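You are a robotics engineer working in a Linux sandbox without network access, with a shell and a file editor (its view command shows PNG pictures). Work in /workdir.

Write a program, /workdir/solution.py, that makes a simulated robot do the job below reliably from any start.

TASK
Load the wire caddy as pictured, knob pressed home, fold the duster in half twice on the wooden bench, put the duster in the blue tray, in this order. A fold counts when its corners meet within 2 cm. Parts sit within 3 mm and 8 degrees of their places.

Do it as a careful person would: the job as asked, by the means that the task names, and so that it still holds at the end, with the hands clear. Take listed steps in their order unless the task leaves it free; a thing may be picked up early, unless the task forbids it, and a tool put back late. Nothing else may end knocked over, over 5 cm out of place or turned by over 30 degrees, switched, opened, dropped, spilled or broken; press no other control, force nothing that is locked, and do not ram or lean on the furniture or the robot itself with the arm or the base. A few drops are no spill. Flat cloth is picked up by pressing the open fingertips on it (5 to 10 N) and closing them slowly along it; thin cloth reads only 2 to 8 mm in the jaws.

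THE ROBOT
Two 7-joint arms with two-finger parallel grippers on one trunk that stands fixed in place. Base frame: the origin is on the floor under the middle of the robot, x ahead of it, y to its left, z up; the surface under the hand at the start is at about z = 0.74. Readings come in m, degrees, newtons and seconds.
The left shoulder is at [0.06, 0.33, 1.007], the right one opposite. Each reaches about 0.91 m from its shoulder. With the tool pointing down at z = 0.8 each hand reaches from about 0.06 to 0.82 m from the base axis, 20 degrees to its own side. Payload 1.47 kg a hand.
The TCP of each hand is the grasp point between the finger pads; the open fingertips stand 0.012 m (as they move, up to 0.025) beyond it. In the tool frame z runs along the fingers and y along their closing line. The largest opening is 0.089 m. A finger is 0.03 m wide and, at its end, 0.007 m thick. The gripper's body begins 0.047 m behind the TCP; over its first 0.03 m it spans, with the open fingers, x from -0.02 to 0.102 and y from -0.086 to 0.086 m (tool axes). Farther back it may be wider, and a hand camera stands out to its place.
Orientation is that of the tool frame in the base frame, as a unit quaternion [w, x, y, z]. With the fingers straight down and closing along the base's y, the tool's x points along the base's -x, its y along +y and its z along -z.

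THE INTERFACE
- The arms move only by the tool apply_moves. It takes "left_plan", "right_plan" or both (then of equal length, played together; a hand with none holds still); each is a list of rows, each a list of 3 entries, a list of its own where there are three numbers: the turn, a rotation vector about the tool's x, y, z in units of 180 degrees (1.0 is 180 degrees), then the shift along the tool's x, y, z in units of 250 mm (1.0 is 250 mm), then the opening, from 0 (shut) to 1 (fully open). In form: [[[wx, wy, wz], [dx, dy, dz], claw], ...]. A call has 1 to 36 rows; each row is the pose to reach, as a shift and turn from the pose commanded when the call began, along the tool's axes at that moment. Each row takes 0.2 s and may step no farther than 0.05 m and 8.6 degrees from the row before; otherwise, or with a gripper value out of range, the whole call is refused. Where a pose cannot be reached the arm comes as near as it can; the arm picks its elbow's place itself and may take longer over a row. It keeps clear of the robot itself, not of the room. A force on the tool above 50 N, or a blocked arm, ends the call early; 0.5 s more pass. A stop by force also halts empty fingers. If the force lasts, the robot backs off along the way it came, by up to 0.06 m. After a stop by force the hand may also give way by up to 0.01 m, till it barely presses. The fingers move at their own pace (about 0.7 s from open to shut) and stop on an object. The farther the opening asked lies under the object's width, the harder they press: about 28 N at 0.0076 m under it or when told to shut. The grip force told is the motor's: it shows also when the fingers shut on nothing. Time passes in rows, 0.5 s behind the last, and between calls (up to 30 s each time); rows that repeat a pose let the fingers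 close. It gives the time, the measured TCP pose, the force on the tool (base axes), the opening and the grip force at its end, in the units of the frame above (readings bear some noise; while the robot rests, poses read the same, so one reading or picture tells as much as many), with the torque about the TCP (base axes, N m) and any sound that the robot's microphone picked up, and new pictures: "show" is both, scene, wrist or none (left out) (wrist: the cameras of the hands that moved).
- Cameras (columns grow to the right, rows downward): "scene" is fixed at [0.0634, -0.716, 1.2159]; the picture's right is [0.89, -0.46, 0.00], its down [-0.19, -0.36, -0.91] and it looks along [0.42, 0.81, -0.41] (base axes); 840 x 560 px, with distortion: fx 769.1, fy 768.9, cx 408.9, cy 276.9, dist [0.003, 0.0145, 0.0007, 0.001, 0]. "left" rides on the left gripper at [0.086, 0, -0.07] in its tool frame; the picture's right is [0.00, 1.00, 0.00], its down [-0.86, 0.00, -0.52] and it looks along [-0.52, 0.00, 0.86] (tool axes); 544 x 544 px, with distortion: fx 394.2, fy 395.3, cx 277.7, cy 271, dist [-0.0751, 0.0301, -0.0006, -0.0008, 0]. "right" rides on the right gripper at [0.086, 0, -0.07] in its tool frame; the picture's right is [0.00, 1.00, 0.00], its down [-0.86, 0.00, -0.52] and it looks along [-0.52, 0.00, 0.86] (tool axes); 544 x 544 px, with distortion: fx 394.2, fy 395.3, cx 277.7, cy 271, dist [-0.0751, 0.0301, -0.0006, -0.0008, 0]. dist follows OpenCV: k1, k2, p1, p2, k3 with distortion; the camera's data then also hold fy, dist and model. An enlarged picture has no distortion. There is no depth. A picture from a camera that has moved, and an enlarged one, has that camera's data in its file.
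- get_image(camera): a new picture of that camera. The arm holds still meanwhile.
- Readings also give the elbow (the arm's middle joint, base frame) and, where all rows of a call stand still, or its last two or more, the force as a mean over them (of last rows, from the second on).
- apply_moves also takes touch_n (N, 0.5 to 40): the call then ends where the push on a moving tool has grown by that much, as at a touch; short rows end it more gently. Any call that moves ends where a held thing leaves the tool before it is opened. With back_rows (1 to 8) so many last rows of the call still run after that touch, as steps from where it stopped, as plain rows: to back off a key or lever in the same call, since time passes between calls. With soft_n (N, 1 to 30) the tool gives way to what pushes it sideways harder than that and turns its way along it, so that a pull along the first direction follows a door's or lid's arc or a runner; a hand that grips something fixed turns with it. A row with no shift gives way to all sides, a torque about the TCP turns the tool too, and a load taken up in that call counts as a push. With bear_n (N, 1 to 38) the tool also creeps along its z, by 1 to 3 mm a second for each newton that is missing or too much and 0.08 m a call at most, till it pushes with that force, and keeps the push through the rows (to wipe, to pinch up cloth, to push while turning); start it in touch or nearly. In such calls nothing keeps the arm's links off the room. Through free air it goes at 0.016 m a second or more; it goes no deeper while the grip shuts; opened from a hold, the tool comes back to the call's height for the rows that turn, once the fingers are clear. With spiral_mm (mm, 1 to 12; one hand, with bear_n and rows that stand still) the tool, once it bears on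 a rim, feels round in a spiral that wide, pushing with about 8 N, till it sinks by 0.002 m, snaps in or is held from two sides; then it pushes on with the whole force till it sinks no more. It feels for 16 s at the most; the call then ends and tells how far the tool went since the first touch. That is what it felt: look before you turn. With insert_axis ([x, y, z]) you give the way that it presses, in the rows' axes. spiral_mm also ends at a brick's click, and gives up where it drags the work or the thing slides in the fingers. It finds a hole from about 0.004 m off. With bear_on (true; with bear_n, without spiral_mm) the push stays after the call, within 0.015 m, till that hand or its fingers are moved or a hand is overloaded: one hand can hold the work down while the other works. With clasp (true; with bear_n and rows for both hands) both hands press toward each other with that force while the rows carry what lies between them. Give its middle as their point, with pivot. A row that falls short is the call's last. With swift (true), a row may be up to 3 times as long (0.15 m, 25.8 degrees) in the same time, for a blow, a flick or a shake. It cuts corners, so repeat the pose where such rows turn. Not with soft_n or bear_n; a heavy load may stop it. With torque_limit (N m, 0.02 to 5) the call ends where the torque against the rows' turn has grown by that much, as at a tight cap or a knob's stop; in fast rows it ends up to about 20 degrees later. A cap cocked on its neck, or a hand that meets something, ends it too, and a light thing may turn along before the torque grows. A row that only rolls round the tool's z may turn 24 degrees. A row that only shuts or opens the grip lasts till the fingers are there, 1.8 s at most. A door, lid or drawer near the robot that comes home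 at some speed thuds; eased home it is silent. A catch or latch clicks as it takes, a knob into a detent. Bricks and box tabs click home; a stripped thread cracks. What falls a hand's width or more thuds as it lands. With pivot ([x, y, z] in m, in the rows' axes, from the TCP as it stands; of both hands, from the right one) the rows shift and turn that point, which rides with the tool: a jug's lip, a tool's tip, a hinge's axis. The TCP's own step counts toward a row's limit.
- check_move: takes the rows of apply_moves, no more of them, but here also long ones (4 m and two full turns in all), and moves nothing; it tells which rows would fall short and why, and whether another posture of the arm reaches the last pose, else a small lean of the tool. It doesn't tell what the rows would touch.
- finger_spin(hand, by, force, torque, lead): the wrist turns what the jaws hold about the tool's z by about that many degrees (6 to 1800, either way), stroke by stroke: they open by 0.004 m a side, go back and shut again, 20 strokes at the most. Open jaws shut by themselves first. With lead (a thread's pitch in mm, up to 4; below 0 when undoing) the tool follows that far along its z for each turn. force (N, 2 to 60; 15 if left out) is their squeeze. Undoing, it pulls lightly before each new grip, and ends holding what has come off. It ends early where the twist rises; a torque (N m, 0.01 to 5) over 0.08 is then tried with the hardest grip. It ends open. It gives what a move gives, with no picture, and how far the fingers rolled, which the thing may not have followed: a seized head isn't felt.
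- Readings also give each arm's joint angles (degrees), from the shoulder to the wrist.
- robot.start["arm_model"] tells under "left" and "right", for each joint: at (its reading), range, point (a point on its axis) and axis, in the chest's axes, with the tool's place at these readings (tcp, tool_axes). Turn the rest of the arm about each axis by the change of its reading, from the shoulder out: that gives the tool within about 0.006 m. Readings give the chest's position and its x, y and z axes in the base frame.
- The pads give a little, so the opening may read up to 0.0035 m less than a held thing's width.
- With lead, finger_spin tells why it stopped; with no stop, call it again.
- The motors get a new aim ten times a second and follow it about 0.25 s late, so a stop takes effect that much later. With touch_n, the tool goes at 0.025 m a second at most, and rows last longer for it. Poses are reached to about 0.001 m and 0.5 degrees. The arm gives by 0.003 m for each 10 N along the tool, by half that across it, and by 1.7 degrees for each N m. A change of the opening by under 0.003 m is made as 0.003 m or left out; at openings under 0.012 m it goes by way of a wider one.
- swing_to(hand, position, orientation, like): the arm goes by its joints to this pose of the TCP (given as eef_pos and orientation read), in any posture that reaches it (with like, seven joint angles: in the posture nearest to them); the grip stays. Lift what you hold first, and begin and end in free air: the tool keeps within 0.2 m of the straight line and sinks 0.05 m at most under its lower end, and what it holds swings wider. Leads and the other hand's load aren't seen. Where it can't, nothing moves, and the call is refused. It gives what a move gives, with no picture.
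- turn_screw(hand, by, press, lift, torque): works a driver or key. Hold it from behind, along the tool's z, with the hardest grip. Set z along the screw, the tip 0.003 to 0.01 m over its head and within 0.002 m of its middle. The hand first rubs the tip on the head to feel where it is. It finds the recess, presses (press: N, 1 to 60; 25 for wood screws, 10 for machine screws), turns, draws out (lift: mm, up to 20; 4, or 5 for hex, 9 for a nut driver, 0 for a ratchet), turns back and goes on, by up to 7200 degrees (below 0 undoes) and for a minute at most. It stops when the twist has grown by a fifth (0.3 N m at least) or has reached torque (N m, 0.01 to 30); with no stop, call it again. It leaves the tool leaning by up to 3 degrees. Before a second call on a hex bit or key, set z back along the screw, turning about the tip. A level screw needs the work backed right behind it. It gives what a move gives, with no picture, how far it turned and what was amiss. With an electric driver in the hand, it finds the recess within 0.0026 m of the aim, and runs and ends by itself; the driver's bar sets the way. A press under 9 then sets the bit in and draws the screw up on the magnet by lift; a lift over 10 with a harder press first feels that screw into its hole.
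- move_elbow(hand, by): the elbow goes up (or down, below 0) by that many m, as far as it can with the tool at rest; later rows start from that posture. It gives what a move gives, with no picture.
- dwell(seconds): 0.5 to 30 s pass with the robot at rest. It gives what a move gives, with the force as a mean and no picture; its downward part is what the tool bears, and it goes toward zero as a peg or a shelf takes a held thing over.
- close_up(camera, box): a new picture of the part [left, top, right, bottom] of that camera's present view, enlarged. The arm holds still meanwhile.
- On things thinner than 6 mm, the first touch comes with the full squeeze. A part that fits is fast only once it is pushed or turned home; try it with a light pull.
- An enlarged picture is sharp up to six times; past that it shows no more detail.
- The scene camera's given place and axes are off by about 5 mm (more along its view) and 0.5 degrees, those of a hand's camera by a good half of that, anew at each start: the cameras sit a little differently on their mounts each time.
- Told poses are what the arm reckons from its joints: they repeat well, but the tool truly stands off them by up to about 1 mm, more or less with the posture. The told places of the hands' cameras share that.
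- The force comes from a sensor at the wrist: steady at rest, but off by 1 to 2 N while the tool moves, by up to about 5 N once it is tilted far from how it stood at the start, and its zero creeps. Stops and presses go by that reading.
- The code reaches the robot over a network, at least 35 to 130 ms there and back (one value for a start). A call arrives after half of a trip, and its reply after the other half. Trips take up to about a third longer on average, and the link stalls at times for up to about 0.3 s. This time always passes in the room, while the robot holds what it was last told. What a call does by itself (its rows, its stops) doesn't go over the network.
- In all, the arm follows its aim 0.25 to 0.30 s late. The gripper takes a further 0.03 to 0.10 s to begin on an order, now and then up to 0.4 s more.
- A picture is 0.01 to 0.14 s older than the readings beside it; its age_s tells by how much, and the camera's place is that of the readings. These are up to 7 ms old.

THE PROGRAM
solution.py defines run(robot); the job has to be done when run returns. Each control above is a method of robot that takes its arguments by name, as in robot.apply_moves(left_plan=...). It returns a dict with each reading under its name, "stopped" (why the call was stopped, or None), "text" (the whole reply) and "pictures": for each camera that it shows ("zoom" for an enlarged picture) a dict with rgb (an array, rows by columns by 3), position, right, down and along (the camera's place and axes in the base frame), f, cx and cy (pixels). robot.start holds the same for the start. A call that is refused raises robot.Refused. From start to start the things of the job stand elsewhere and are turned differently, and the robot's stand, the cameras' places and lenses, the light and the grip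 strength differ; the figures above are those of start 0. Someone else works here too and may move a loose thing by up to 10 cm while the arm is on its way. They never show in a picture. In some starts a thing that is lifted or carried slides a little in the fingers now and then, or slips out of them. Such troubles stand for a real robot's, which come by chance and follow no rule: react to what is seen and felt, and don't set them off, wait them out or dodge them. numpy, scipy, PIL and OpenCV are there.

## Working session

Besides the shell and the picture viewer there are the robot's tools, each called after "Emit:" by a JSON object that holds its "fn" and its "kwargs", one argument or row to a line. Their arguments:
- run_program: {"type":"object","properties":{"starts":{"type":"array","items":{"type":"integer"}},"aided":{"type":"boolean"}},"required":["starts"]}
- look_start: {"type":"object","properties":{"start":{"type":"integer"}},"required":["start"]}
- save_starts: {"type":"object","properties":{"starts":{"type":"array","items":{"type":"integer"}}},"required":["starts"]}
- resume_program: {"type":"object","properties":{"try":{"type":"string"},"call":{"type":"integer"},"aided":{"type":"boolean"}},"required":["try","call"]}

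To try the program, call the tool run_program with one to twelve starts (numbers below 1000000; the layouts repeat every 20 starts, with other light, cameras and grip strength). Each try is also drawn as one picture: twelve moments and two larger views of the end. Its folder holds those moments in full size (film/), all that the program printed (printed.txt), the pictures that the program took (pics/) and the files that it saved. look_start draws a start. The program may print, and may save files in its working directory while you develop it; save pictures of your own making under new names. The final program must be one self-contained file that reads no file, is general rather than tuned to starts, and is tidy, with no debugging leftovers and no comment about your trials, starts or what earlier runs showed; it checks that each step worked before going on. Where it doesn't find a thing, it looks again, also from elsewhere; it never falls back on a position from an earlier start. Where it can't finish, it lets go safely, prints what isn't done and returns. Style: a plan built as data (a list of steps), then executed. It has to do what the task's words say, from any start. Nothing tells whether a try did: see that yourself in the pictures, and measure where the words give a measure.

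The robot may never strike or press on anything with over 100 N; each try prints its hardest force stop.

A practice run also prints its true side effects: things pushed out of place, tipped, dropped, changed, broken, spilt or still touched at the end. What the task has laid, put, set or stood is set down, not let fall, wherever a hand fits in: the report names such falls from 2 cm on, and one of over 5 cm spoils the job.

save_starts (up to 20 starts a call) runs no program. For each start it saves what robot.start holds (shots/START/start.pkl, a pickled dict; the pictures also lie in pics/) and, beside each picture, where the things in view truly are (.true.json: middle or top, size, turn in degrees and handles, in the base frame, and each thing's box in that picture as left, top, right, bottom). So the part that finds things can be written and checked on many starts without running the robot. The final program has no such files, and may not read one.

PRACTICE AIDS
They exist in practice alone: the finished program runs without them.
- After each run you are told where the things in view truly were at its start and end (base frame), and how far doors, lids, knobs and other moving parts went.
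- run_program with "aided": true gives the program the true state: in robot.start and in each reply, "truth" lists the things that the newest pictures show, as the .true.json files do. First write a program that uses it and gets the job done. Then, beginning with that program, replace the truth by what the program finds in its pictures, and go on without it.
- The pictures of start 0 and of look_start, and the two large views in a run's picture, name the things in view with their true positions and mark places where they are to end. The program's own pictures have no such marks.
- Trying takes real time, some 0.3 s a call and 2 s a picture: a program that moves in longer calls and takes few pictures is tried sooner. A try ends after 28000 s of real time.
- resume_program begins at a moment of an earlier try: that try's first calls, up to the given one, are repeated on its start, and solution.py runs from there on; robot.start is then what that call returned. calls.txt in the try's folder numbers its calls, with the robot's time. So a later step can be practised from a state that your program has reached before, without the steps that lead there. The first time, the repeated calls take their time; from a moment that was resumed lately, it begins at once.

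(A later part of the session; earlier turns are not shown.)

Emit:
{"fn": "run_program", "kwargs": {
  "starts": [448,449,450,451,452,453,454,455,456,457,458,459]
}}

```text
start 448: the program ran to its end; ended at 456 s after 243 calls; force stops 0; side effects: none; picture: runs/064_start448/film.png
truly, at the start (base frame, m): wire reel middle [0.434, 0.523, 0.763], turned 167.0 degrees; wire reel middle [0.458, 0.361, 0.763], turned -90.0 degrees; wire reel middle [0.361, 0.521, 0.763], turned -57.0 degrees; wire reel middle [0.417, 0.437, 0.763], turned 59.0 degrees; wire reel middle [0.351, 0.323, 0.763], turned -3.0 degrees; wire reel middle [0.346, 0.447, 0.763], turned 24.0 degrees; top bar middle [0.519, 0.467, 0.758], turned -90.0 degrees; knob middle [0.499, 0.3, 0.75], turned 0.0 degrees; duster middle [0.51, 0.151, 0.758], its own corners [[0.45, 0.165, 0.743], [0.492, 0.083, 0.743], [0.603, 0.069, 0.743], [0.531, 0.3, 0.746]], 44% lying open; wooden bench top [0.695, 0.165, 0.74], turned -90.0 degrees; blue tray top [0.442, -0.215, 0.744], turned -101.0 degrees; wire caddy board middle [0.49, 0.445, 0.748], turned -90.0 degrees; wire caddy leaflet middle [0.756, 0.179, 0.873], turned -89.0 degrees; red plug middle [0.569, 0.626, 0.746], turned -1.0 degrees; wire caddy middle [0.595, 0.445, 0.793], turned -90.0 degrees; blue tray middle [0.442, -0.215, 0.752], turned -101.0 degrees
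truly, at the end (base frame, m): wire reel middle [0.596, 0.511, 0.775], turned -130.0 degrees; wire reel middle [0.596, 0.445, 0.775], turned -90.0 degrees; wire reel middle [0.596, 0.38, 0.775], turned -56.0 degrees; wire reel middle [0.595, 0.511, 0.799], turned 58.0 degrees; wire reel middle [0.595, 0.445, 0.799], turned -3.0 degrees; wire reel middle [0.595, 0.38, 0.799], turned 22.0 degrees; top bar middle [0.596, 0.446, 0.818], turned -90.0 degrees; knob middle [0.596, 0.446, 0.834], turned 59.0 degrees; duster middle [0.441, -0.208, 0.756], its own corners [[0.367, -0.265, 0.758], [0.366, -0.261, 0.753], [0.368, -0.257, 0.747], [0.368, -0.252, 0.767]], 26% lying open; wooden bench top [0.695, 0.165, 0.74], turned -90.0 degrees; blue tray top [0.442, -0.215, 0.744], turned -101.0 degrees; wire caddy board middle [0.49, 0.445, 0.748], turned -90.0 degrees; wire caddy middle [0.596, 0.446, 0.793], turned -90.0 degrees; blue tray middle [0.442, -0.215, 0.752], turned -101.0 degrees; red plug middle [0.569, 0.626, 0.746], turned -1.0 degrees; red plug middle [0.611, 0.626, 0.746], turned -179.0 degrees
The caddy is loaded, and the duster lies folded in the tray.

start 449: the program ran to its end; ended at 387 s after 212 calls; force stops 0; side effects: none; picture: runs/064_start449/film.png
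truly, at the start (base frame, m): wire reel middle [0.437, 0.402, 0.763], turned -177.0 degrees; wire reel middle [0.458, 0.211, 0.763], turned -90.0 degrees; wire reel middle [0.366, 0.177, 0.763], turned 5.0 degrees; wire reel middle [0.458, 0.295, 0.763], turned -90.0 degrees; wire reel middle [0.523, 0.179, 0.763], turned 102.0 degrees; wire reel middle [0.33, 0.297, 0.76], turned 25.0 degrees; top bar middle [0.519, 0.317, 0.758], turned -90.0 degrees; knob middle [0.505, 0.422, 0.759], turned 176.0 degrees; duster middle [0.51, 0.001, 0.758], its own corners [[0.45, 0.015, 0.743], [0.492, -0.067, 0.743], [0.604, -0.081, 0.743], [0.531, 0.15, 0.746]], 44% lying open; wooden bench top [0.695, 0.015, 0.74], turned -90.0 degrees; blue tray top [0.436, -0.347, 0.744], turned -90.0 degrees; wire caddy board middle [0.49, 0.295, 0.748], turned -90.0 degrees; wire caddy middle [0.595, 0.295, 0.793], turned -90.0 degrees; red plug middle [0.569, 0.476, 0.746], turned -1.0 degrees; red plug middle [0.611, 0.476, 0.746], turned -179.0 degrees; blue tray middle [0.436, -0.347, 0.752], turned -90.0 degrees
truly, at the end (base frame, m): wire reel middle [0.596, 0.362, 0.775], turned -177.0 degrees; wire reel middle [0.596, 0.296, 0.775], turned -90.0 degrees; wire reel middle [0.596, 0.23, 0.775], turned 5.0 degrees; wire reel middle [0.596, 0.361, 0.799], turned -90.0 degrees; wire reel middle [0.596, 0.295, 0.799], turned 87.0 degrees; wire reel middle [0.596, 0.23, 0.799], turned 105.0 degrees; top bar middle [0.596, 0.296, 0.818], turned -90.0 degrees; knob middle [0.596, 0.296, 0.834], turned 177.0 degrees; duster middle [0.433, -0.343, 0.756], its own corners [[0.372, -0.4, 0.767], [0.372, -0.403, 0.747], [0.371, -0.409, 0.752], [0.371, -0.412, 0.762]], 28% lying open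; wooden bench top [0.695, 0.015, 0.74], turned -90.0 degrees; blue tray top [0.436, -0.347, 0.744], turned -90.0 degrees; blue tray middle [0.436, -0.347, 0.752], turned -90.0 degrees; wire caddy board middle [0.49, 0.295, 0.748], turned -90.0 degrees; red plug middle [0.569, 0.476, 0.746], turned -1.0 degrees; red lead middle [0.59, 0.558, 0.743]; red plug middle [0.611, 0.476, 0.746], turned -179.0 degrees
The caddy is loaded, and the duster lies folded in the tray.

start 450: the program ran to its end; ended at 466 s after 252 calls; force stops 0; side effects: none; picture: runs/064_start450/film.png
truly, at the start (base frame, m): wire reel middle [0.359, 0.479, 0.763], turned 134.0 degrees; wire reel middle [0.41, 0.25, 0.76], turned -88.0 degrees; wire reel middle [0.279, 0.477, 0.759], turned 161.0 degrees; wire reel middle [0.408, 0.395, 0.763], turned -90.0 degrees; wire reel middle [0.341, 0.263, 0.763], turned -77.0 degrees; wire reel middle [0.293, 0.404, 0.763], turned -11.0 degrees; top bar middle [0.469, 0.417, 0.758], turned -90.0 degrees; knob middle [0.407, 0.343, 0.759], turned -69.0 degrees; duster middle [0.457, 0.132, 0.758], its own corners [[0.397, 0.146, 0.743], [0.443, 0.068, 0.743], [0.548, 0.046, 0.746], [0.481, 0.271, 0.769]], 46% lying open; wooden bench top [0.645, 0.115, 0.74], turned -90.0 degrees; wire caddy board middle [0.44, 0.395, 0.748], turned -90.0 degrees; wire caddy middle [0.545, 0.395, 0.793], turned -90.0 degrees; red plug middle [0.519, 0.576, 0.746], turned -1.0 degrees; red plug middle [0.561, 0.576, 0.746], turned -179.0 degrees; black plug middle [0.594, 0.576, 0.746], turned -1.0 degrees; red lead middle [0.54, 0.658, 0.743]
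truly, at the end (base frame, m): wire reel middle [0.546, 0.462, 0.775], turned 134.0 degrees; wire reel middle [0.546, 0.395, 0.775], turned -119.0 degrees; wire reel middle [0.546, 0.329, 0.775], turned 98.0 degrees; wire reel middle [0.546, 0.462, 0.799], turned -90.0 degrees; wire reel middle [0.545, 0.396, 0.799], turned -81.0 degrees; wire reel middle [0.545, 0.33, 0.799], turned -11.0 degrees; top bar middle [0.545, 0.396, 0.818], turned -90.0 degrees; knob middle [0.546, 0.396, 0.834], turned -73.0 degrees; duster middle [0.384, -0.248, 0.756], its own corners [[0.322, -0.304, 0.765], [0.321, -0.309, 0.747], [0.318, -0.312, 0.753], [0.322, -0.318, 0.759]], 27% lying open; blue tray top [0.382, -0.254, 0.744], turned -88.0 degrees; wire caddy board middle [0.44, 0.395, 0.748], turned -90.0 degrees; wire caddy middle [0.546, 0.396, 0.793], turned -90.0 degrees; red plug middle [0.519, 0.576, 0.746], turned -1.0 degrees; blue tray middle [0.382, -0.254, 0.752], turned -88.0 degrees; red plug middle [0.561, 0.576, 0.746], turned -179.0 degrees; black plug middle [0.594, 0.576, 0.746], turned -1.0 degrees
The caddy is loaded, and the duster lies folded in the tray.

start 451: the program ran to its end; ended at 499 s after 269 calls; force stops 0; side effects: none; picture: runs/064_start451/film.png
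truly, at the start (base frame, m): wire reel middle [0.508, 0.379, 0.763], turned -90.0 degrees; wire reel middle [0.508, 0.211, 0.763], turned -90.0 degrees; wire reel middle [0.428, 0.379, 0.763], turned -90.0 degrees; wire reel middle [0.508, 0.295, 0.763], turned -90.0 degrees; wire reel middle [0.415, 0.199, 0.763], turned -2.0 degrees; wire reel middle [0.382, 0.307, 0.76], turned -170.0 degrees; top bar middle [0.578, 0.361, 0.758], turned 99.0 degrees; knob middle [0.452, 0.265, 0.759], turned -135.0 degrees; duster middle [0.56, 0.001, 0.758], its own corners [[0.5, 0.015, 0.743], [0.542, -0.067, 0.743], [0.654, -0.081, 0.743], [0.581, 0.15, 0.746]], 44% lying open; wooden bench top [0.745, 0.015, 0.74], turned -90.0 degrees; blue tray top [0.484, -0.348, 0.744], turned -94.0 degrees; wire caddy board middle [0.54, 0.295, 0.748], turned -90.0 degrees; wire caddy middle [0.645, 0.295, 0.793], turned -90.0 degrees; red plug middle [0.619, 0.476, 0.746], turned -1.0 degrees; red plug middle [0.661, 0.476, 0.746], turned -179.0 degrees; black plug middle [0.694, 0.476, 0.746], turned -1.0 degrees
truly, at the end (base frame, m): wire reel middle [0.646, 0.362, 0.775], turned -94.0 degrees; wire reel middle [0.646, 0.295, 0.775], turned -90.0 degrees; wire reel middle [0.646, 0.23, 0.775], turned -90.0 degrees; wire reel middle [0.646, 0.361, 0.799], turned -91.0 degrees; wire reel middle [0.646, 0.295, 0.799], turned -2.0 degrees; wire reel middle [0.646, 0.23, 0.799], turned -90.0 degrees; top bar middle [0.646, 0.295, 0.818], turned 90.0 degrees; knob middle [0.646, 0.295, 0.834], turned -135.0 degrees; duster middle [0.485, -0.345, 0.756], its own corners [[0.416, -0.393, 0.768], [0.421, -0.403, 0.747], [0.414, -0.402, 0.751], [0.415, -0.407, 0.762]], 27% lying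 open; wooden bench top [0.745, 0.015, 0.74], turned -90.0 degrees; blue tray top [0.484, -0.348, 0.744], turned -94.0 degrees; blue tray middle [0.484, -0.348, 0.752], turned -94.0 degrees; wire caddy board middle [0.54, 0.295, 0.748], turned -90.0 degrees; red plug middle [0.619, 0.476, 0.746], turned -1.0 degrees; red lead middle [0.64, 0.558, 0.743]; red plug middle [0.661, 0.476, 0.746], turned -179.0 degrees
The caddy is loaded, and the duster lies folded in the tray.

start 452: the program ran to its end; ended at 431 s after 224 calls; force stops 0; side effects: none; picture: runs/064_start452/film.png
truly, at the start (base frame, m): wire reel middle [0.508, 0.479, 0.763], turned -90.0 degrees; wire reel middle [0.505, 0.331, 0.763], turned 25.0 degrees; wire reel middle [0.421, 0.525, 0.763], turned -60.0 degrees; wire reel middle [0.508, 0.395, 0.763], turned -90.0 degrees; wire reel middle [0.428, 0.311, 0.763], turned -90.0 degrees; wire reel middle [0.428, 0.395, 0.763], turned -90.0 degrees; top bar middle [0.569, 0.417, 0.758], turned -90.0 degrees; knob middle [0.365, 0.27, 0.75], turned 87.0 degrees; duster middle [0.56, 0.101, 0.758], its own corners [[0.5, 0.115, 0.743], [0.542, 0.033, 0.743], [0.653, 0.019, 0.743], [0.581, 0.25, 0.746]], 44% lying open; wooden bench top [0.745, 0.115, 0.74], turned -90.0 degrees; blue tray top [0.489, -0.25, 0.744], turned -94.0 degrees; wire caddy board middle [0.54, 0.395, 0.748], turned -90.0 degrees; wire caddy middle [0.645, 0.395, 0.793], turned -90.0 degrees; red plug middle [0.619, 0.576, 0.746], turned -1.0 degrees; red plug middle [0.661, 0.576, 0.746], turned -179.0 degrees; black plug middle [0.694, 0.576, 0.746], turned -1.0 degrees
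truly, at the end (base frame, m): wire reel middle [0.645, 0.462, 0.775], turned -90.0 degrees; wire reel middle [0.646, 0.396, 0.775], turned 24.0 degrees; wire reel middle [0.646, 0.33, 0.775], turned -60.0 degrees; wire reel middle [0.645, 0.462, 0.799], turned -90.0 degrees; wire reel middle [0.646, 0.396, 0.799], turned -90.0 degrees; wire reel middle [0.646, 0.331, 0.799], turned -90.0 degrees; top bar middle [0.646, 0.396, 0.818], turned -90.0 degrees; knob middle [0.645, 0.396, 0.834], turned 1.0 degrees; duster middle [0.491, -0.247, 0.756], its own corners [[0.422, -0.295, 0.766], [0.424, -0.302, 0.747], [0.421, -0.302, 0.752], [0.422, -0.309, 0.759]], 26% lying open; wooden bench top [0.745, 0.115, 0.74], turned -90.0 degrees; blue tray top [0.489, -0.25, 0.744], turned -94.0 degrees; wire caddy board middle [0.54, 0.395, 0.748], turned -90.0 degrees; blue tray middle [0.489, -0.25, 0.752], turned -94.0 degrees; red plug middle [0.619, 0.576, 0.746], turned -1.0 degrees; wire caddy middle [0.645, 0.396, 0.793], turned -90.0 degrees; red plug middle [0.661, 0.576, 0.746], turned -179.0 degrees
The caddy is loaded, and the duster lies folded in the tray.

start 453: the program ran to its end; ended at 411 s after 219 calls; force stops 0; side effects: none; picture: runs/064_start453/film.png
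truly, at the start (base frame, m): wire reel middle [0.44, 0.487, 0.763], turned 103.0 degrees; wire reel middle [0.445, 0.281, 0.763], turned -180.0 degrees; wire reel middle [0.38, 0.263, 0.763], turned -171.0 degrees; wire reel middle [0.458, 0.395, 0.763], turned -90.0 degrees; wire reel middle [0.351, 0.335, 0.763], turned -176.0 degrees; wire reel middle [0.344, 0.404, 0.763], turned 12.0 degrees; top bar middle [0.519, 0.417, 0.758], turned -90.0 degrees; knob middle [0.471, 0.329, 0.759], turned 116.0 degrees; duster middle [0.51, 0.101, 0.758], its own corners [[0.45, 0.115, 0.743], [0.492, 0.033, 0.743], [0.603, 0.019, 0.743], [0.531, 0.25, 0.746]], 44% lying open; wooden bench top [0.695, 0.115, 0.74], turned -90.0 degrees; blue tray top [0.441, -0.257, 0.744], turned -87.0 degrees; wire caddy board middle [0.49, 0.395, 0.748], turned -90.0 degrees; blue tray middle [0.441, -0.257, 0.752], turned -87.0 degrees; wire caddy middle [0.595, 0.395, 0.793], turned -90.0 degrees; wire caddy leaflet middle [0.785, 0.085, 0.873], turned -92.0 degrees; red plug middle [0.569, 0.576, 0.746], turned -1.0 degrees
truly, at the end (base frame, m): wire reel middle [0.595, 0.461, 0.775], turned 102.0 degrees; wire reel middle [0.595, 0.395, 0.775], turned -180.0 degrees; wire reel middle [0.596, 0.329, 0.775], turned -171.0 degrees; wire reel middle [0.596, 0.461, 0.799], turned -90.0 degrees; wire reel middle [0.596, 0.395, 0.799], turned -176.0 degrees; wire reel middle [0.596, 0.33, 0.799], turned 13.0 degrees; top bar middle [0.596, 0.395, 0.818], turned -90.0 degrees; knob middle [0.596, 0.395, 0.834], turned 112.0 degrees; duster middle [0.443, -0.251, 0.756], its own corners [[0.38, -0.306, 0.765], [0.385, -0.314, 0.747], [0.381, -0.317, 0.752], [0.381, -0.32, 0.76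]], 26% lying open; wooden bench top [0.695, 0.115, 0.74], turned -90.0 degrees; blue tray top [0.441, -0.257, 0.744], turned -87.0 degrees; wire caddy board middle [0.49, 0.395, 0.748], turned -90.0 degrees; blue tray middle [0.441, -0.257, 0.752], turned -87.0 degrees; red plug middle [0.569, 0.576, 0.746], turned -1.0 degrees; wire caddy middle [0.596, 0.395, 0.793], turned -90.0 degrees; red plug middle [0.611, 0.576, 0.746], turned -179.0 degrees
The caddy is loaded, and the duster lies folded in the tray.

start 454: the program ran to its end; ended at 438 s after 237 calls; force stops 0; side effects: none; picture: runs/064_start454/film.png
truly, at the start (base frame, m): wire reel middle [0.458, 0.429, 0.763], turned -90.0 degrees; wire reel middle [0.458, 0.261, 0.763], turned -90.0 degrees; wire reel middle [0.524, 0.225, 0.763], turned 175.0 degrees; wire reel middle [0.458, 0.345, 0.763], turned -90.0 degrees; wire reel middle [0.36, 0.247, 0.763], turned -123.0 degrees; wire reel middle [0.379, 0.396, 0.763], turned 151.0 degrees; top bar middle [0.519, 0.367, 0.758], turned -90.0 degrees; knob middle [0.472, 0.505, 0.75], turned 12.0 degrees; duster middle [0.51, 0.051, 0.758], its own corners [[0.45, 0.065, 0.743], [0.492, -0.017, 0.743], [0.603, -0.031, 0.743], [0.531, 0.2, 0.746]], 44% lying open; wooden bench top [0.695, 0.065, 0.74], turned -90.0 degrees; blue tray top [0.422, -0.308, 0.744], turned -90.0 degrees; wire caddy board middle [0.49, 0.345, 0.748], turned -90.0 degrees; wire caddy middle [0.595, 0.345, 0.793], turned -90.0 degrees; red plug middle [0.569, 0.526, 0.746], turned -1.0 degrees; red plug middle [0.611, 0.526, 0.746], turned -179.0 degrees; black plug middle [0.644, 0.526, 0.746], turned -1.0 degrees
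truly, at the end (base frame, m): wire reel middle [0.595, 0.412, 0.775], turned -94.0 degrees; wire reel middle [0.595, 0.345, 0.775], turned -90.0 degrees; wire reel middle [0.595, 0.28, 0.775], turned 160.0 degrees; wire reel middle [0.596, 0.412, 0.799], turned -90.0 degrees; wire reel middle [0.596, 0.345, 0.799], turned -124.0 degrees; wire reel middle [0.595, 0.28, 0.799], turned 152.0 degrees; top bar middle [0.596, 0.346, 0.818], turned -90.0 degrees; knob middle [0.596, 0.346, 0.834], turned 147.0 degrees; duster middle [0.421, -0.304, 0.756], its own corners [[0.359, -0.358, 0.767], [0.36, -0.366, 0.747], [0.357, -0.367, 0.752], [0.357, -0.371, 0.762]], 26% lying open; wooden bench top [0.695, 0.065, 0.74], turned -90.0 degrees; blue tray top [0.422, -0.308, 0.744], turned -90.0 degrees; blue tray middle [0.422, -0.308, 0.752], turned -90.0 degrees; wire caddy board middle [0.49, 0.345, 0.748], turned -90.0 degrees; red plug middle [0.569, 0.526, 0.746], turned -1.0 degrees; wire caddy middle [0.596, 0.346, 0.793], turned -90.0 degrees; red plug middle [0.611, 0.526, 0.746], turned -179.0 degrees
The caddy is loaded, and the duster lies folded in the tray.

start 455: the program ran to its end; ended at 439 s after 230 calls; force stops 0; side effects: none; picture: runs/064_start455/film.png
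truly, at the start (base frame, m): wire reel middle [0.395, 0.406, 0.763], turned -33.0 degrees; wire reel middle [0.437, 0.177, 0.763], turned 165.0 degrees; wire reel middle [0.296, 0.385, 0.763], turned -137.0 degrees; wire reel middle [0.408, 0.295, 0.763], turned -90.0 degrees; wire reel middle [0.279, 0.177, 0.76], turned 52.0 degrees; wire reel middle [0.367, 0.148, 0.759], turned 96.0 degrees; top bar middle [0.47, 0.369, 0.758], turned 81.0 degrees; knob middle [0.352, 0.203, 0.759], turned 69.0 degrees; duster middle [0.46, 0.001, 0.758], its own corners [[0.4, 0.015, 0.743], [0.442, -0.067, 0.743], [0.554, -0.081, 0.743], [0.481, 0.15, 0.746]], 44% lying open; wooden bench top [0.645, 0.015, 0.74], turned -90.0 degrees; blue tray top [0.398, -0.336, 0.744], turned -82.0 degrees; wire caddy leaflet middle [0.712, 0.074, 0.873], turned -93.0 degrees; wire caddy board middle [0.44, 0.295, 0.748], turned -90.0 degrees; wire caddy middle [0.545, 0.295, 0.793], turned -90.0 degrees; blue tray middle [0.398, -0.336, 0.752], turned -82.0 degrees; red plug middle [0.519, 0.476, 0.746], turned -1.0 degrees
truly, at the end (base frame, m): wire reel middle [0.545, 0.362, 0.775], turned -31.0 degrees; wire reel middle [0.546, 0.296, 0.775], turned 165.0 degrees; wire reel middle [0.546, 0.229, 0.775], turned -136.0 degrees; wire reel middle [0.546, 0.362, 0.799], turned -25.0 degrees; wire reel middle [0.545, 0.296, 0.799], turned 151.0 degrees; wire reel middle [0.546, 0.23, 0.799], turned 96.0 degrees; top bar middle [0.546, 0.296, 0.818], turned 90.0 degrees; knob middle [0.546, 0.296, 0.834], turned 69.0 degrees; duster middle [0.398, -0.333, 0.757], its own corners [[0.34, -0.398, 0.765], [0.347, -0.4, 0.747], [0.342, -0.401, 0.752], [0.34, -0.407, 0.76]], 26% lying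 open; blue tray top [0.398, -0.336, 0.744], turned -82.0 degrees; blue tray middle [0.398, -0.336, 0.752], turned -82.0 degrees; red plug middle [0.519, 0.476, 0.746], turned -1.0 degrees; wire caddy board middle [0.44, 0.295, 0.748], turned -90.0 degrees; red plug middle [0.561, 0.476, 0.746], turned -179.0 degrees; red lead middle [0.54, 0.558, 0.743]; wire caddy middle [0.546, 0.296, 0.793], turned -90.0 degrees
The caddy is loaded, and the duster lies folded in the tray.

start 456: the program ran to its end; ended at 375 s after 200 calls; force stops 0; side effects: none; picture: runs/064_start456/film.png
truly, at the start (base frame, m): wire reel middle [0.413, 0.399, 0.763], turned 27.0 degrees; wire reel middle [0.408, 0.211, 0.763], turned -90.0 degrees; wire reel middle [0.296, 0.421, 0.763], turned 31.0 degrees; wire reel middle [0.408, 0.295, 0.763], turned -90.0 degrees; wire reel middle [0.299, 0.178, 0.763], turned 179.0 degrees; wire reel middle [0.304, 0.275, 0.763], turned 57.0 degrees; top bar middle [0.469, 0.317, 0.758], turned -90.0 degrees; knob middle [0.469, 0.187, 0.759], turned -90.0 degrees; duster middle [0.46, 0.001, 0.758], its own corners [[0.4, 0.015, 0.743], [0.442, -0.067, 0.743], [0.553, -0.081, 0.743], [0.481, 0.15, 0.746]], 44% lying open; wooden bench top [0.645, 0.015, 0.74], turned -90.0 degrees; blue tray top [0.404, -0.377, 0.744], turned -90.0 degrees; red plug middle [0.519, 0.476, 0.746], turned -1.0 degrees; wire caddy middle [0.545, 0.295, 0.793], turned -90.0 degrees; red plug middle [0.561, 0.476, 0.746], turned -179.0 degrees; wire caddy board middle [0.44, 0.295, 0.748], turned -90.0 degrees; black plug middle [0.594, 0.476, 0.746], turned -1.0 degrees
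truly, at the end (base frame, m): wire reel middle [0.546, 0.362, 0.775], turned -4.0 degrees; wire reel middle [0.546, 0.296, 0.775], turned -90.0 degrees; wire reel middle [0.546, 0.23, 0.775], turned 31.0 degrees; wire reel middle [0.546, 0.361, 0.799], turned -90.0 degrees; wire reel middle [0.545, 0.295, 0.799], turned 180.0 degrees; wire reel middle [0.546, 0.23, 0.799], turned 56.0 degrees; top bar middle [0.546, 0.296, 0.818], turned -90.0 degrees; knob middle [0.546, 0.296, 0.834], turned -90.0 degrees; duster middle [0.404, -0.369, 0.756], its own corners [[0.338, -0.423, 0.766], [0.346, -0.433, 0.747], [0.342, -0.433, 0.752], [0.342, -0.439, 0.761]], 27% lying open; wooden bench top [0.645, 0.015, 0.74], turned -90.0 degrees; blue tray top [0.404, -0.377, 0.744], turned -90.0 degrees; blue tray middle [0.404, -0.377, 0.752], turned -90.0 degrees; red plug middle [0.519, 0.476, 0.746], turned -1.0 degrees; wire caddy board middle [0.44, 0.295, 0.748], turned -90.0 degrees; red plug middle [0.561, 0.476, 0.746], turned -179.0 degrees; red lead middle [0.54, 0.558, 0.743]
The caddy is loaded, and the duster lies folded in the tray.

start 457: the program ran to its end; ended at 674 s after 346 calls; force stops 0; side effects: none; picture: runs/064_start457/film.png
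truly, at the start (base frame, m): wire reel middle [0.458, 0.479, 0.763], turned -90.0 degrees; wire reel middle [0.458, 0.311, 0.763], turned -90.0 degrees; wire reel middle [0.393, 0.492, 0.763], turned 8.0 degrees; wire reel middle [0.458, 0.395, 0.763], turned -90.0 degrees; wire reel middle [0.362, 0.276, 0.763], turned -57.0 degrees; wire reel middle [0.372, 0.422, 0.763], turned -177.0 degrees; top bar middle [0.519, 0.417, 0.758], turned -90.0 degrees; knob middle [0.41, 0.377, 0.759], turned -175.0 degrees; duster middle [0.51, 0.101, 0.758], its own corners [[0.45, 0.115, 0.743], [0.492, 0.033, 0.743], [0.603, 0.019, 0.743], [0.531, 0.25, 0.746]], 44% lying open; wooden bench top [0.695, 0.115, 0.74], turned -90.0 degrees; blue tray top [0.445, -0.254, 0.744], turned -90.0 degrees; blue tray middle [0.445, -0.254, 0.752], turned -90.0 degrees
truly, at the end (base frame, m): wire reel middle [0.595, 0.462, 0.775], turned -120.0 degrees; wire reel middle [0.595, 0.395, 0.775], turned -90.0 degrees; wire reel middle [0.595, 0.33, 0.775], turned 9.0 degrees; wire reel middle [0.596, 0.462, 0.799], turned -89.0 degrees; wire reel middle [0.595, 0.395, 0.799], turned -54.0 degrees; wire reel middle [0.596, 0.33, 0.799], turned -177.0 degrees; top bar middle [0.596, 0.396, 0.818], turned -90.0 degrees; knob middle [0.595, 0.395, 0.834], turned -175.0 degrees; duster middle [0.444, -0.252, 0.756], its own corners [[0.38, -0.321, 0.754], [0.38, -0.317, 0.747], [0.392, -0.305, 0.773], [0.388, -0.324, 0.761]], 26% lying open; wooden bench top [0.695, 0.115, 0.74], turned -90.0 degrees; blue tray top [0.445, -0.254, 0.744], turned -90.0 degrees; wire caddy board middle [0.49, 0.395, 0.748], turned -90.0 degrees; blue tray middle [0.445, -0.254, 0.752], turned -90.0 degrees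; wire caddy middle [0.595, 0.395, 0.793], turned -90.0 degrees; red lead middle [0.59, 0.658, 0.743]
The caddy is loaded, and the duster lies folded in the tray.

start 458: the program ran to its end; ended at 243 s after 148 calls; force stops 0; side effects: none; picture: runs/064_start458/film.png
truly, at the start (base frame, m): wire reel middle [0.458, 0.479, 0.763], turned -90.0 degrees; wire reel middle [0.456, 0.291, 0.763], turned -94.0 degrees; wire reel middle [0.378, 0.479, 0.763], turned -90.0 degrees; wire reel middle [0.458, 0.395, 0.763], turned -90.0 degrees; wire reel middle [0.347, 0.319, 0.763], turned 169.0 degrees; wire reel middle [0.341, 0.406, 0.763], turned 24.0 degrees; top bar middle [0.519, 0.417, 0.758], turned -90.0 degrees; knob middle [0.508, 0.306, 0.759], turned -46.0 degrees; duster middle [0.51, 0.101, 0.758], its own corners [[0.45, 0.115, 0.743], [0.492, 0.033, 0.743], [0.603, 0.019, 0.743], [0.531, 0.25, 0.746]], 44% lying open; wooden bench top [0.695, 0.115, 0.74], turned -90.0 degrees; blue tray top [0.437, -0.26, 0.744], turned -81.0 degrees; wire caddy board middle [0.49, 0.395, 0.748], turned -90.0 degrees; wire caddy middle [0.595, 0.395, 0.793], turned -90.0 degrees; red plug middle [0.569, 0.576, 0.746], turned -1.0 degrees; red plug middle [0.611, 0.576, 0.746], turned -179.0 degrees; black plug middle [0.644, 0.576, 0.746], turned -1.0 degrees
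truly, at the end (base frame, m): wire reel middle [0.595, 0.462, 0.775], turned -90.0 degrees; wire reel middle [0.595, 0.396, 0.775], turned -64.0 degrees; wire reel middle [0.595, 0.329, 0.775], turned -90.0 degrees; wire reel middle [0.595, 0.461, 0.799], turned -47.0 degrees; wire reel middle [0.595, 0.395, 0.799], turned 168.0 degrees; wire reel middle [0.595, 0.331, 0.799], turned 19.0 degrees; top bar middle [0.595, 0.396, 0.818], turned -90.0 degrees; knob middle [0.508, 0.306, 0.759], turned -46.0 degrees; duster middle [0.51, 0.101, 0.758], its own corners [[0.45, 0.115, 0.743], [0.492, 0.033, 0.743], [0.603, 0.019, 0.743], [0.531, 0.25, 0.746]], 44% lying open; wooden bench top [0.695, 0.115, 0.74], turned -90.0 degrees; blue tray top [0.437, -0.26, 0.744], turned -81.0 degrees; wire caddy board middle [0.49, 0.395, 0.748], turned -90.0 degrees; wire caddy middle [0.595, 0.396, 0.793], turned -90.0 degrees; blue tray middle [0.437, -0.26, 0.752], turned -81.0 degrees; red plug middle [0.569, 0.576, 0.746], turned -1.0 degrees; red plug middle [0.611, 0.576, 0.746], turned -179.0 degrees
Stopped, because the hand cannot get at the top bar. Not done: top bar over the posts; knob on the middle post; knob pressed home; duster spread flat; duster folded once; duster folded twice; duster in the tray; duster seen folded in the tray, hands clear.

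start 459: the program ran to its end; ended at 457 s after 240 calls; force stops 0; side effects: none; picture: runs/064_start459/film.png
truly, at the start (base frame, m): wire reel middle [0.508, 0.529, 0.763], turned -90.0 degrees; wire reel middle [0.494, 0.346, 0.763], turned -52.0 degrees; wire reel middle [0.404, 0.561, 0.763], turned -5.0 degrees; wire reel middle [0.48, 0.459, 0.763], turned 161.0 degrees; wire reel middle [0.427, 0.385, 0.763], turned 79.0 degrees; wire reel middle [0.399, 0.461, 0.763], turned 36.0 degrees; top bar middle [0.569, 0.467, 0.758], turned -90.0 degrees; knob middle [0.514, 0.603, 0.75], turned -1.0 degrees; duster middle [0.56, 0.151, 0.758], its own corners [[0.5, 0.165, 0.743], [0.542, 0.083, 0.743], [0.653, 0.069, 0.743], [0.581, 0.3, 0.746]], 44% lying open; wooden bench top [0.745, 0.165, 0.74], turned -90.0 degrees; blue tray top [0.49, -0.195, 0.744], turned -97.0 degrees; blue tray middle [0.49, -0.195, 0.752], turned -97.0 degrees; wire caddy leaflet middle [0.811, 0.156, 0.873], turned -92.0 degrees; wire caddy board middle [0.54, 0.445, 0.748], turned -90.0 degrees
truly, at the end (base frame, m): wire reel middle [0.645, 0.512, 0.775], turned -90.0 degrees; wire reel middle [0.645, 0.446, 0.775], turned -52.0 degrees; wire reel middle [0.645, 0.38, 0.775], turned -10.0 degrees; wire reel middle [0.646, 0.512, 0.799], turned 162.0 degrees; wire reel middle [0.645, 0.446, 0.799], turned 79.0 degrees; wire reel middle [0.645, 0.38, 0.799], turned 36.0 degrees; top bar middle [0.645, 0.446, 0.818], turned -90.0 degrees; knob middle [0.645, 0.446, 0.834], turned -119.0 degrees; duster middle [0.49, -0.193, 0.756], its own corners [[0.423, -0.241, 0.767], [0.422, -0.249, 0.747], [0.419, -0.25, 0.753], [0.419, -0.254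, 0.763]], 26% lying open; wooden bench top [0.745, 0.165, 0.74], turned -90.0 degrees; blue tray top [0.49, -0.195, 0.744], turned -97.0 degrees; wire caddy board middle [0.54, 0.445, 0.748], turned -90.0 degrees; wire caddy middle [0.645, 0.446, 0.793], turned -90.0 degrees; blue tray middle [0.49, -0.195, 0.752], turned -97.0 degrees; red plug middle [0.619, 0.626, 0.746], turned -1.0 degrees
The caddy is loaded, and the duster lies folded in the tray.
```

```bash
cd /workdir; tail -45 runs/064_start458/calls.txt | cut -c1-220; ls runs/064_start458/pics | tail -40
```

```text
104 173.9 s apply_moves
105 176.5 s apply_moves
106 178.9 s apply_moves
107 180.3 s apply_moves
108 181.4 s apply_moves
109 181.4 s get_image
110 183.2 s apply_moves
111 183.3 s get_image
112 184.7 s apply_moves
113 186.3 s apply_moves
114 188.5 s apply_moves
115 190.4 s apply_moves
116 191.8 s apply_moves
117 193.2 s apply_moves
118 194.3 s apply_moves
119 195.8 s apply_moves
120 195.9 s get_image
121 198.6 s apply_moves
122 198.6 s get_image
123 201.7 s apply_moves
124 202.9 s apply_moves
125 204.8 s apply_moves
126 204.9 s get_image
127 208.5 s apply_moves
128 208.6 s get_image
129 212.5 s apply_moves
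130 213.6 s apply_moves
131 215.6 s apply_moves
132 215.7 s get_image
133 218.5 s apply_moves
134 218.6 s get_image
135 221.7 s apply_moves
136 222.8 s apply_moves
137 224.8 s apply_moves
138 224.8 s get_image
139 227.7 s apply_moves
140 227.8 s get_image
141 230.9 s apply_moves
142 232.1 s apply_moves
143 234.1 s apply_moves
144 234.1 s get_image
145 237.8 s apply_moves
146 237.9 s get_image
147 241.9 s apply_moves
148 243.1 s apply_moves
086_left.json
086_left.png
093_left.json
093_left.png
101_left.json
101_left.png
103_left.json
103_left.png
110_left.json
110_left.png
117_left.json
117_left.png
119_left.json
119_left.png
126_left.json
126_left.png
133_left.json
133_left.png
136_left.json
136_left.png
146_left.json
146_left.png
148_left.json
148_left.png
153_left.json
153_left.png
155_left.json
155_left.png
159_left.json
159_left.png
162_left.json
162_left.png
166_left.json
166_left.png
169_left.json
169_left.png
173_left.json
173_left.png
175_left.json
175_left.png
```

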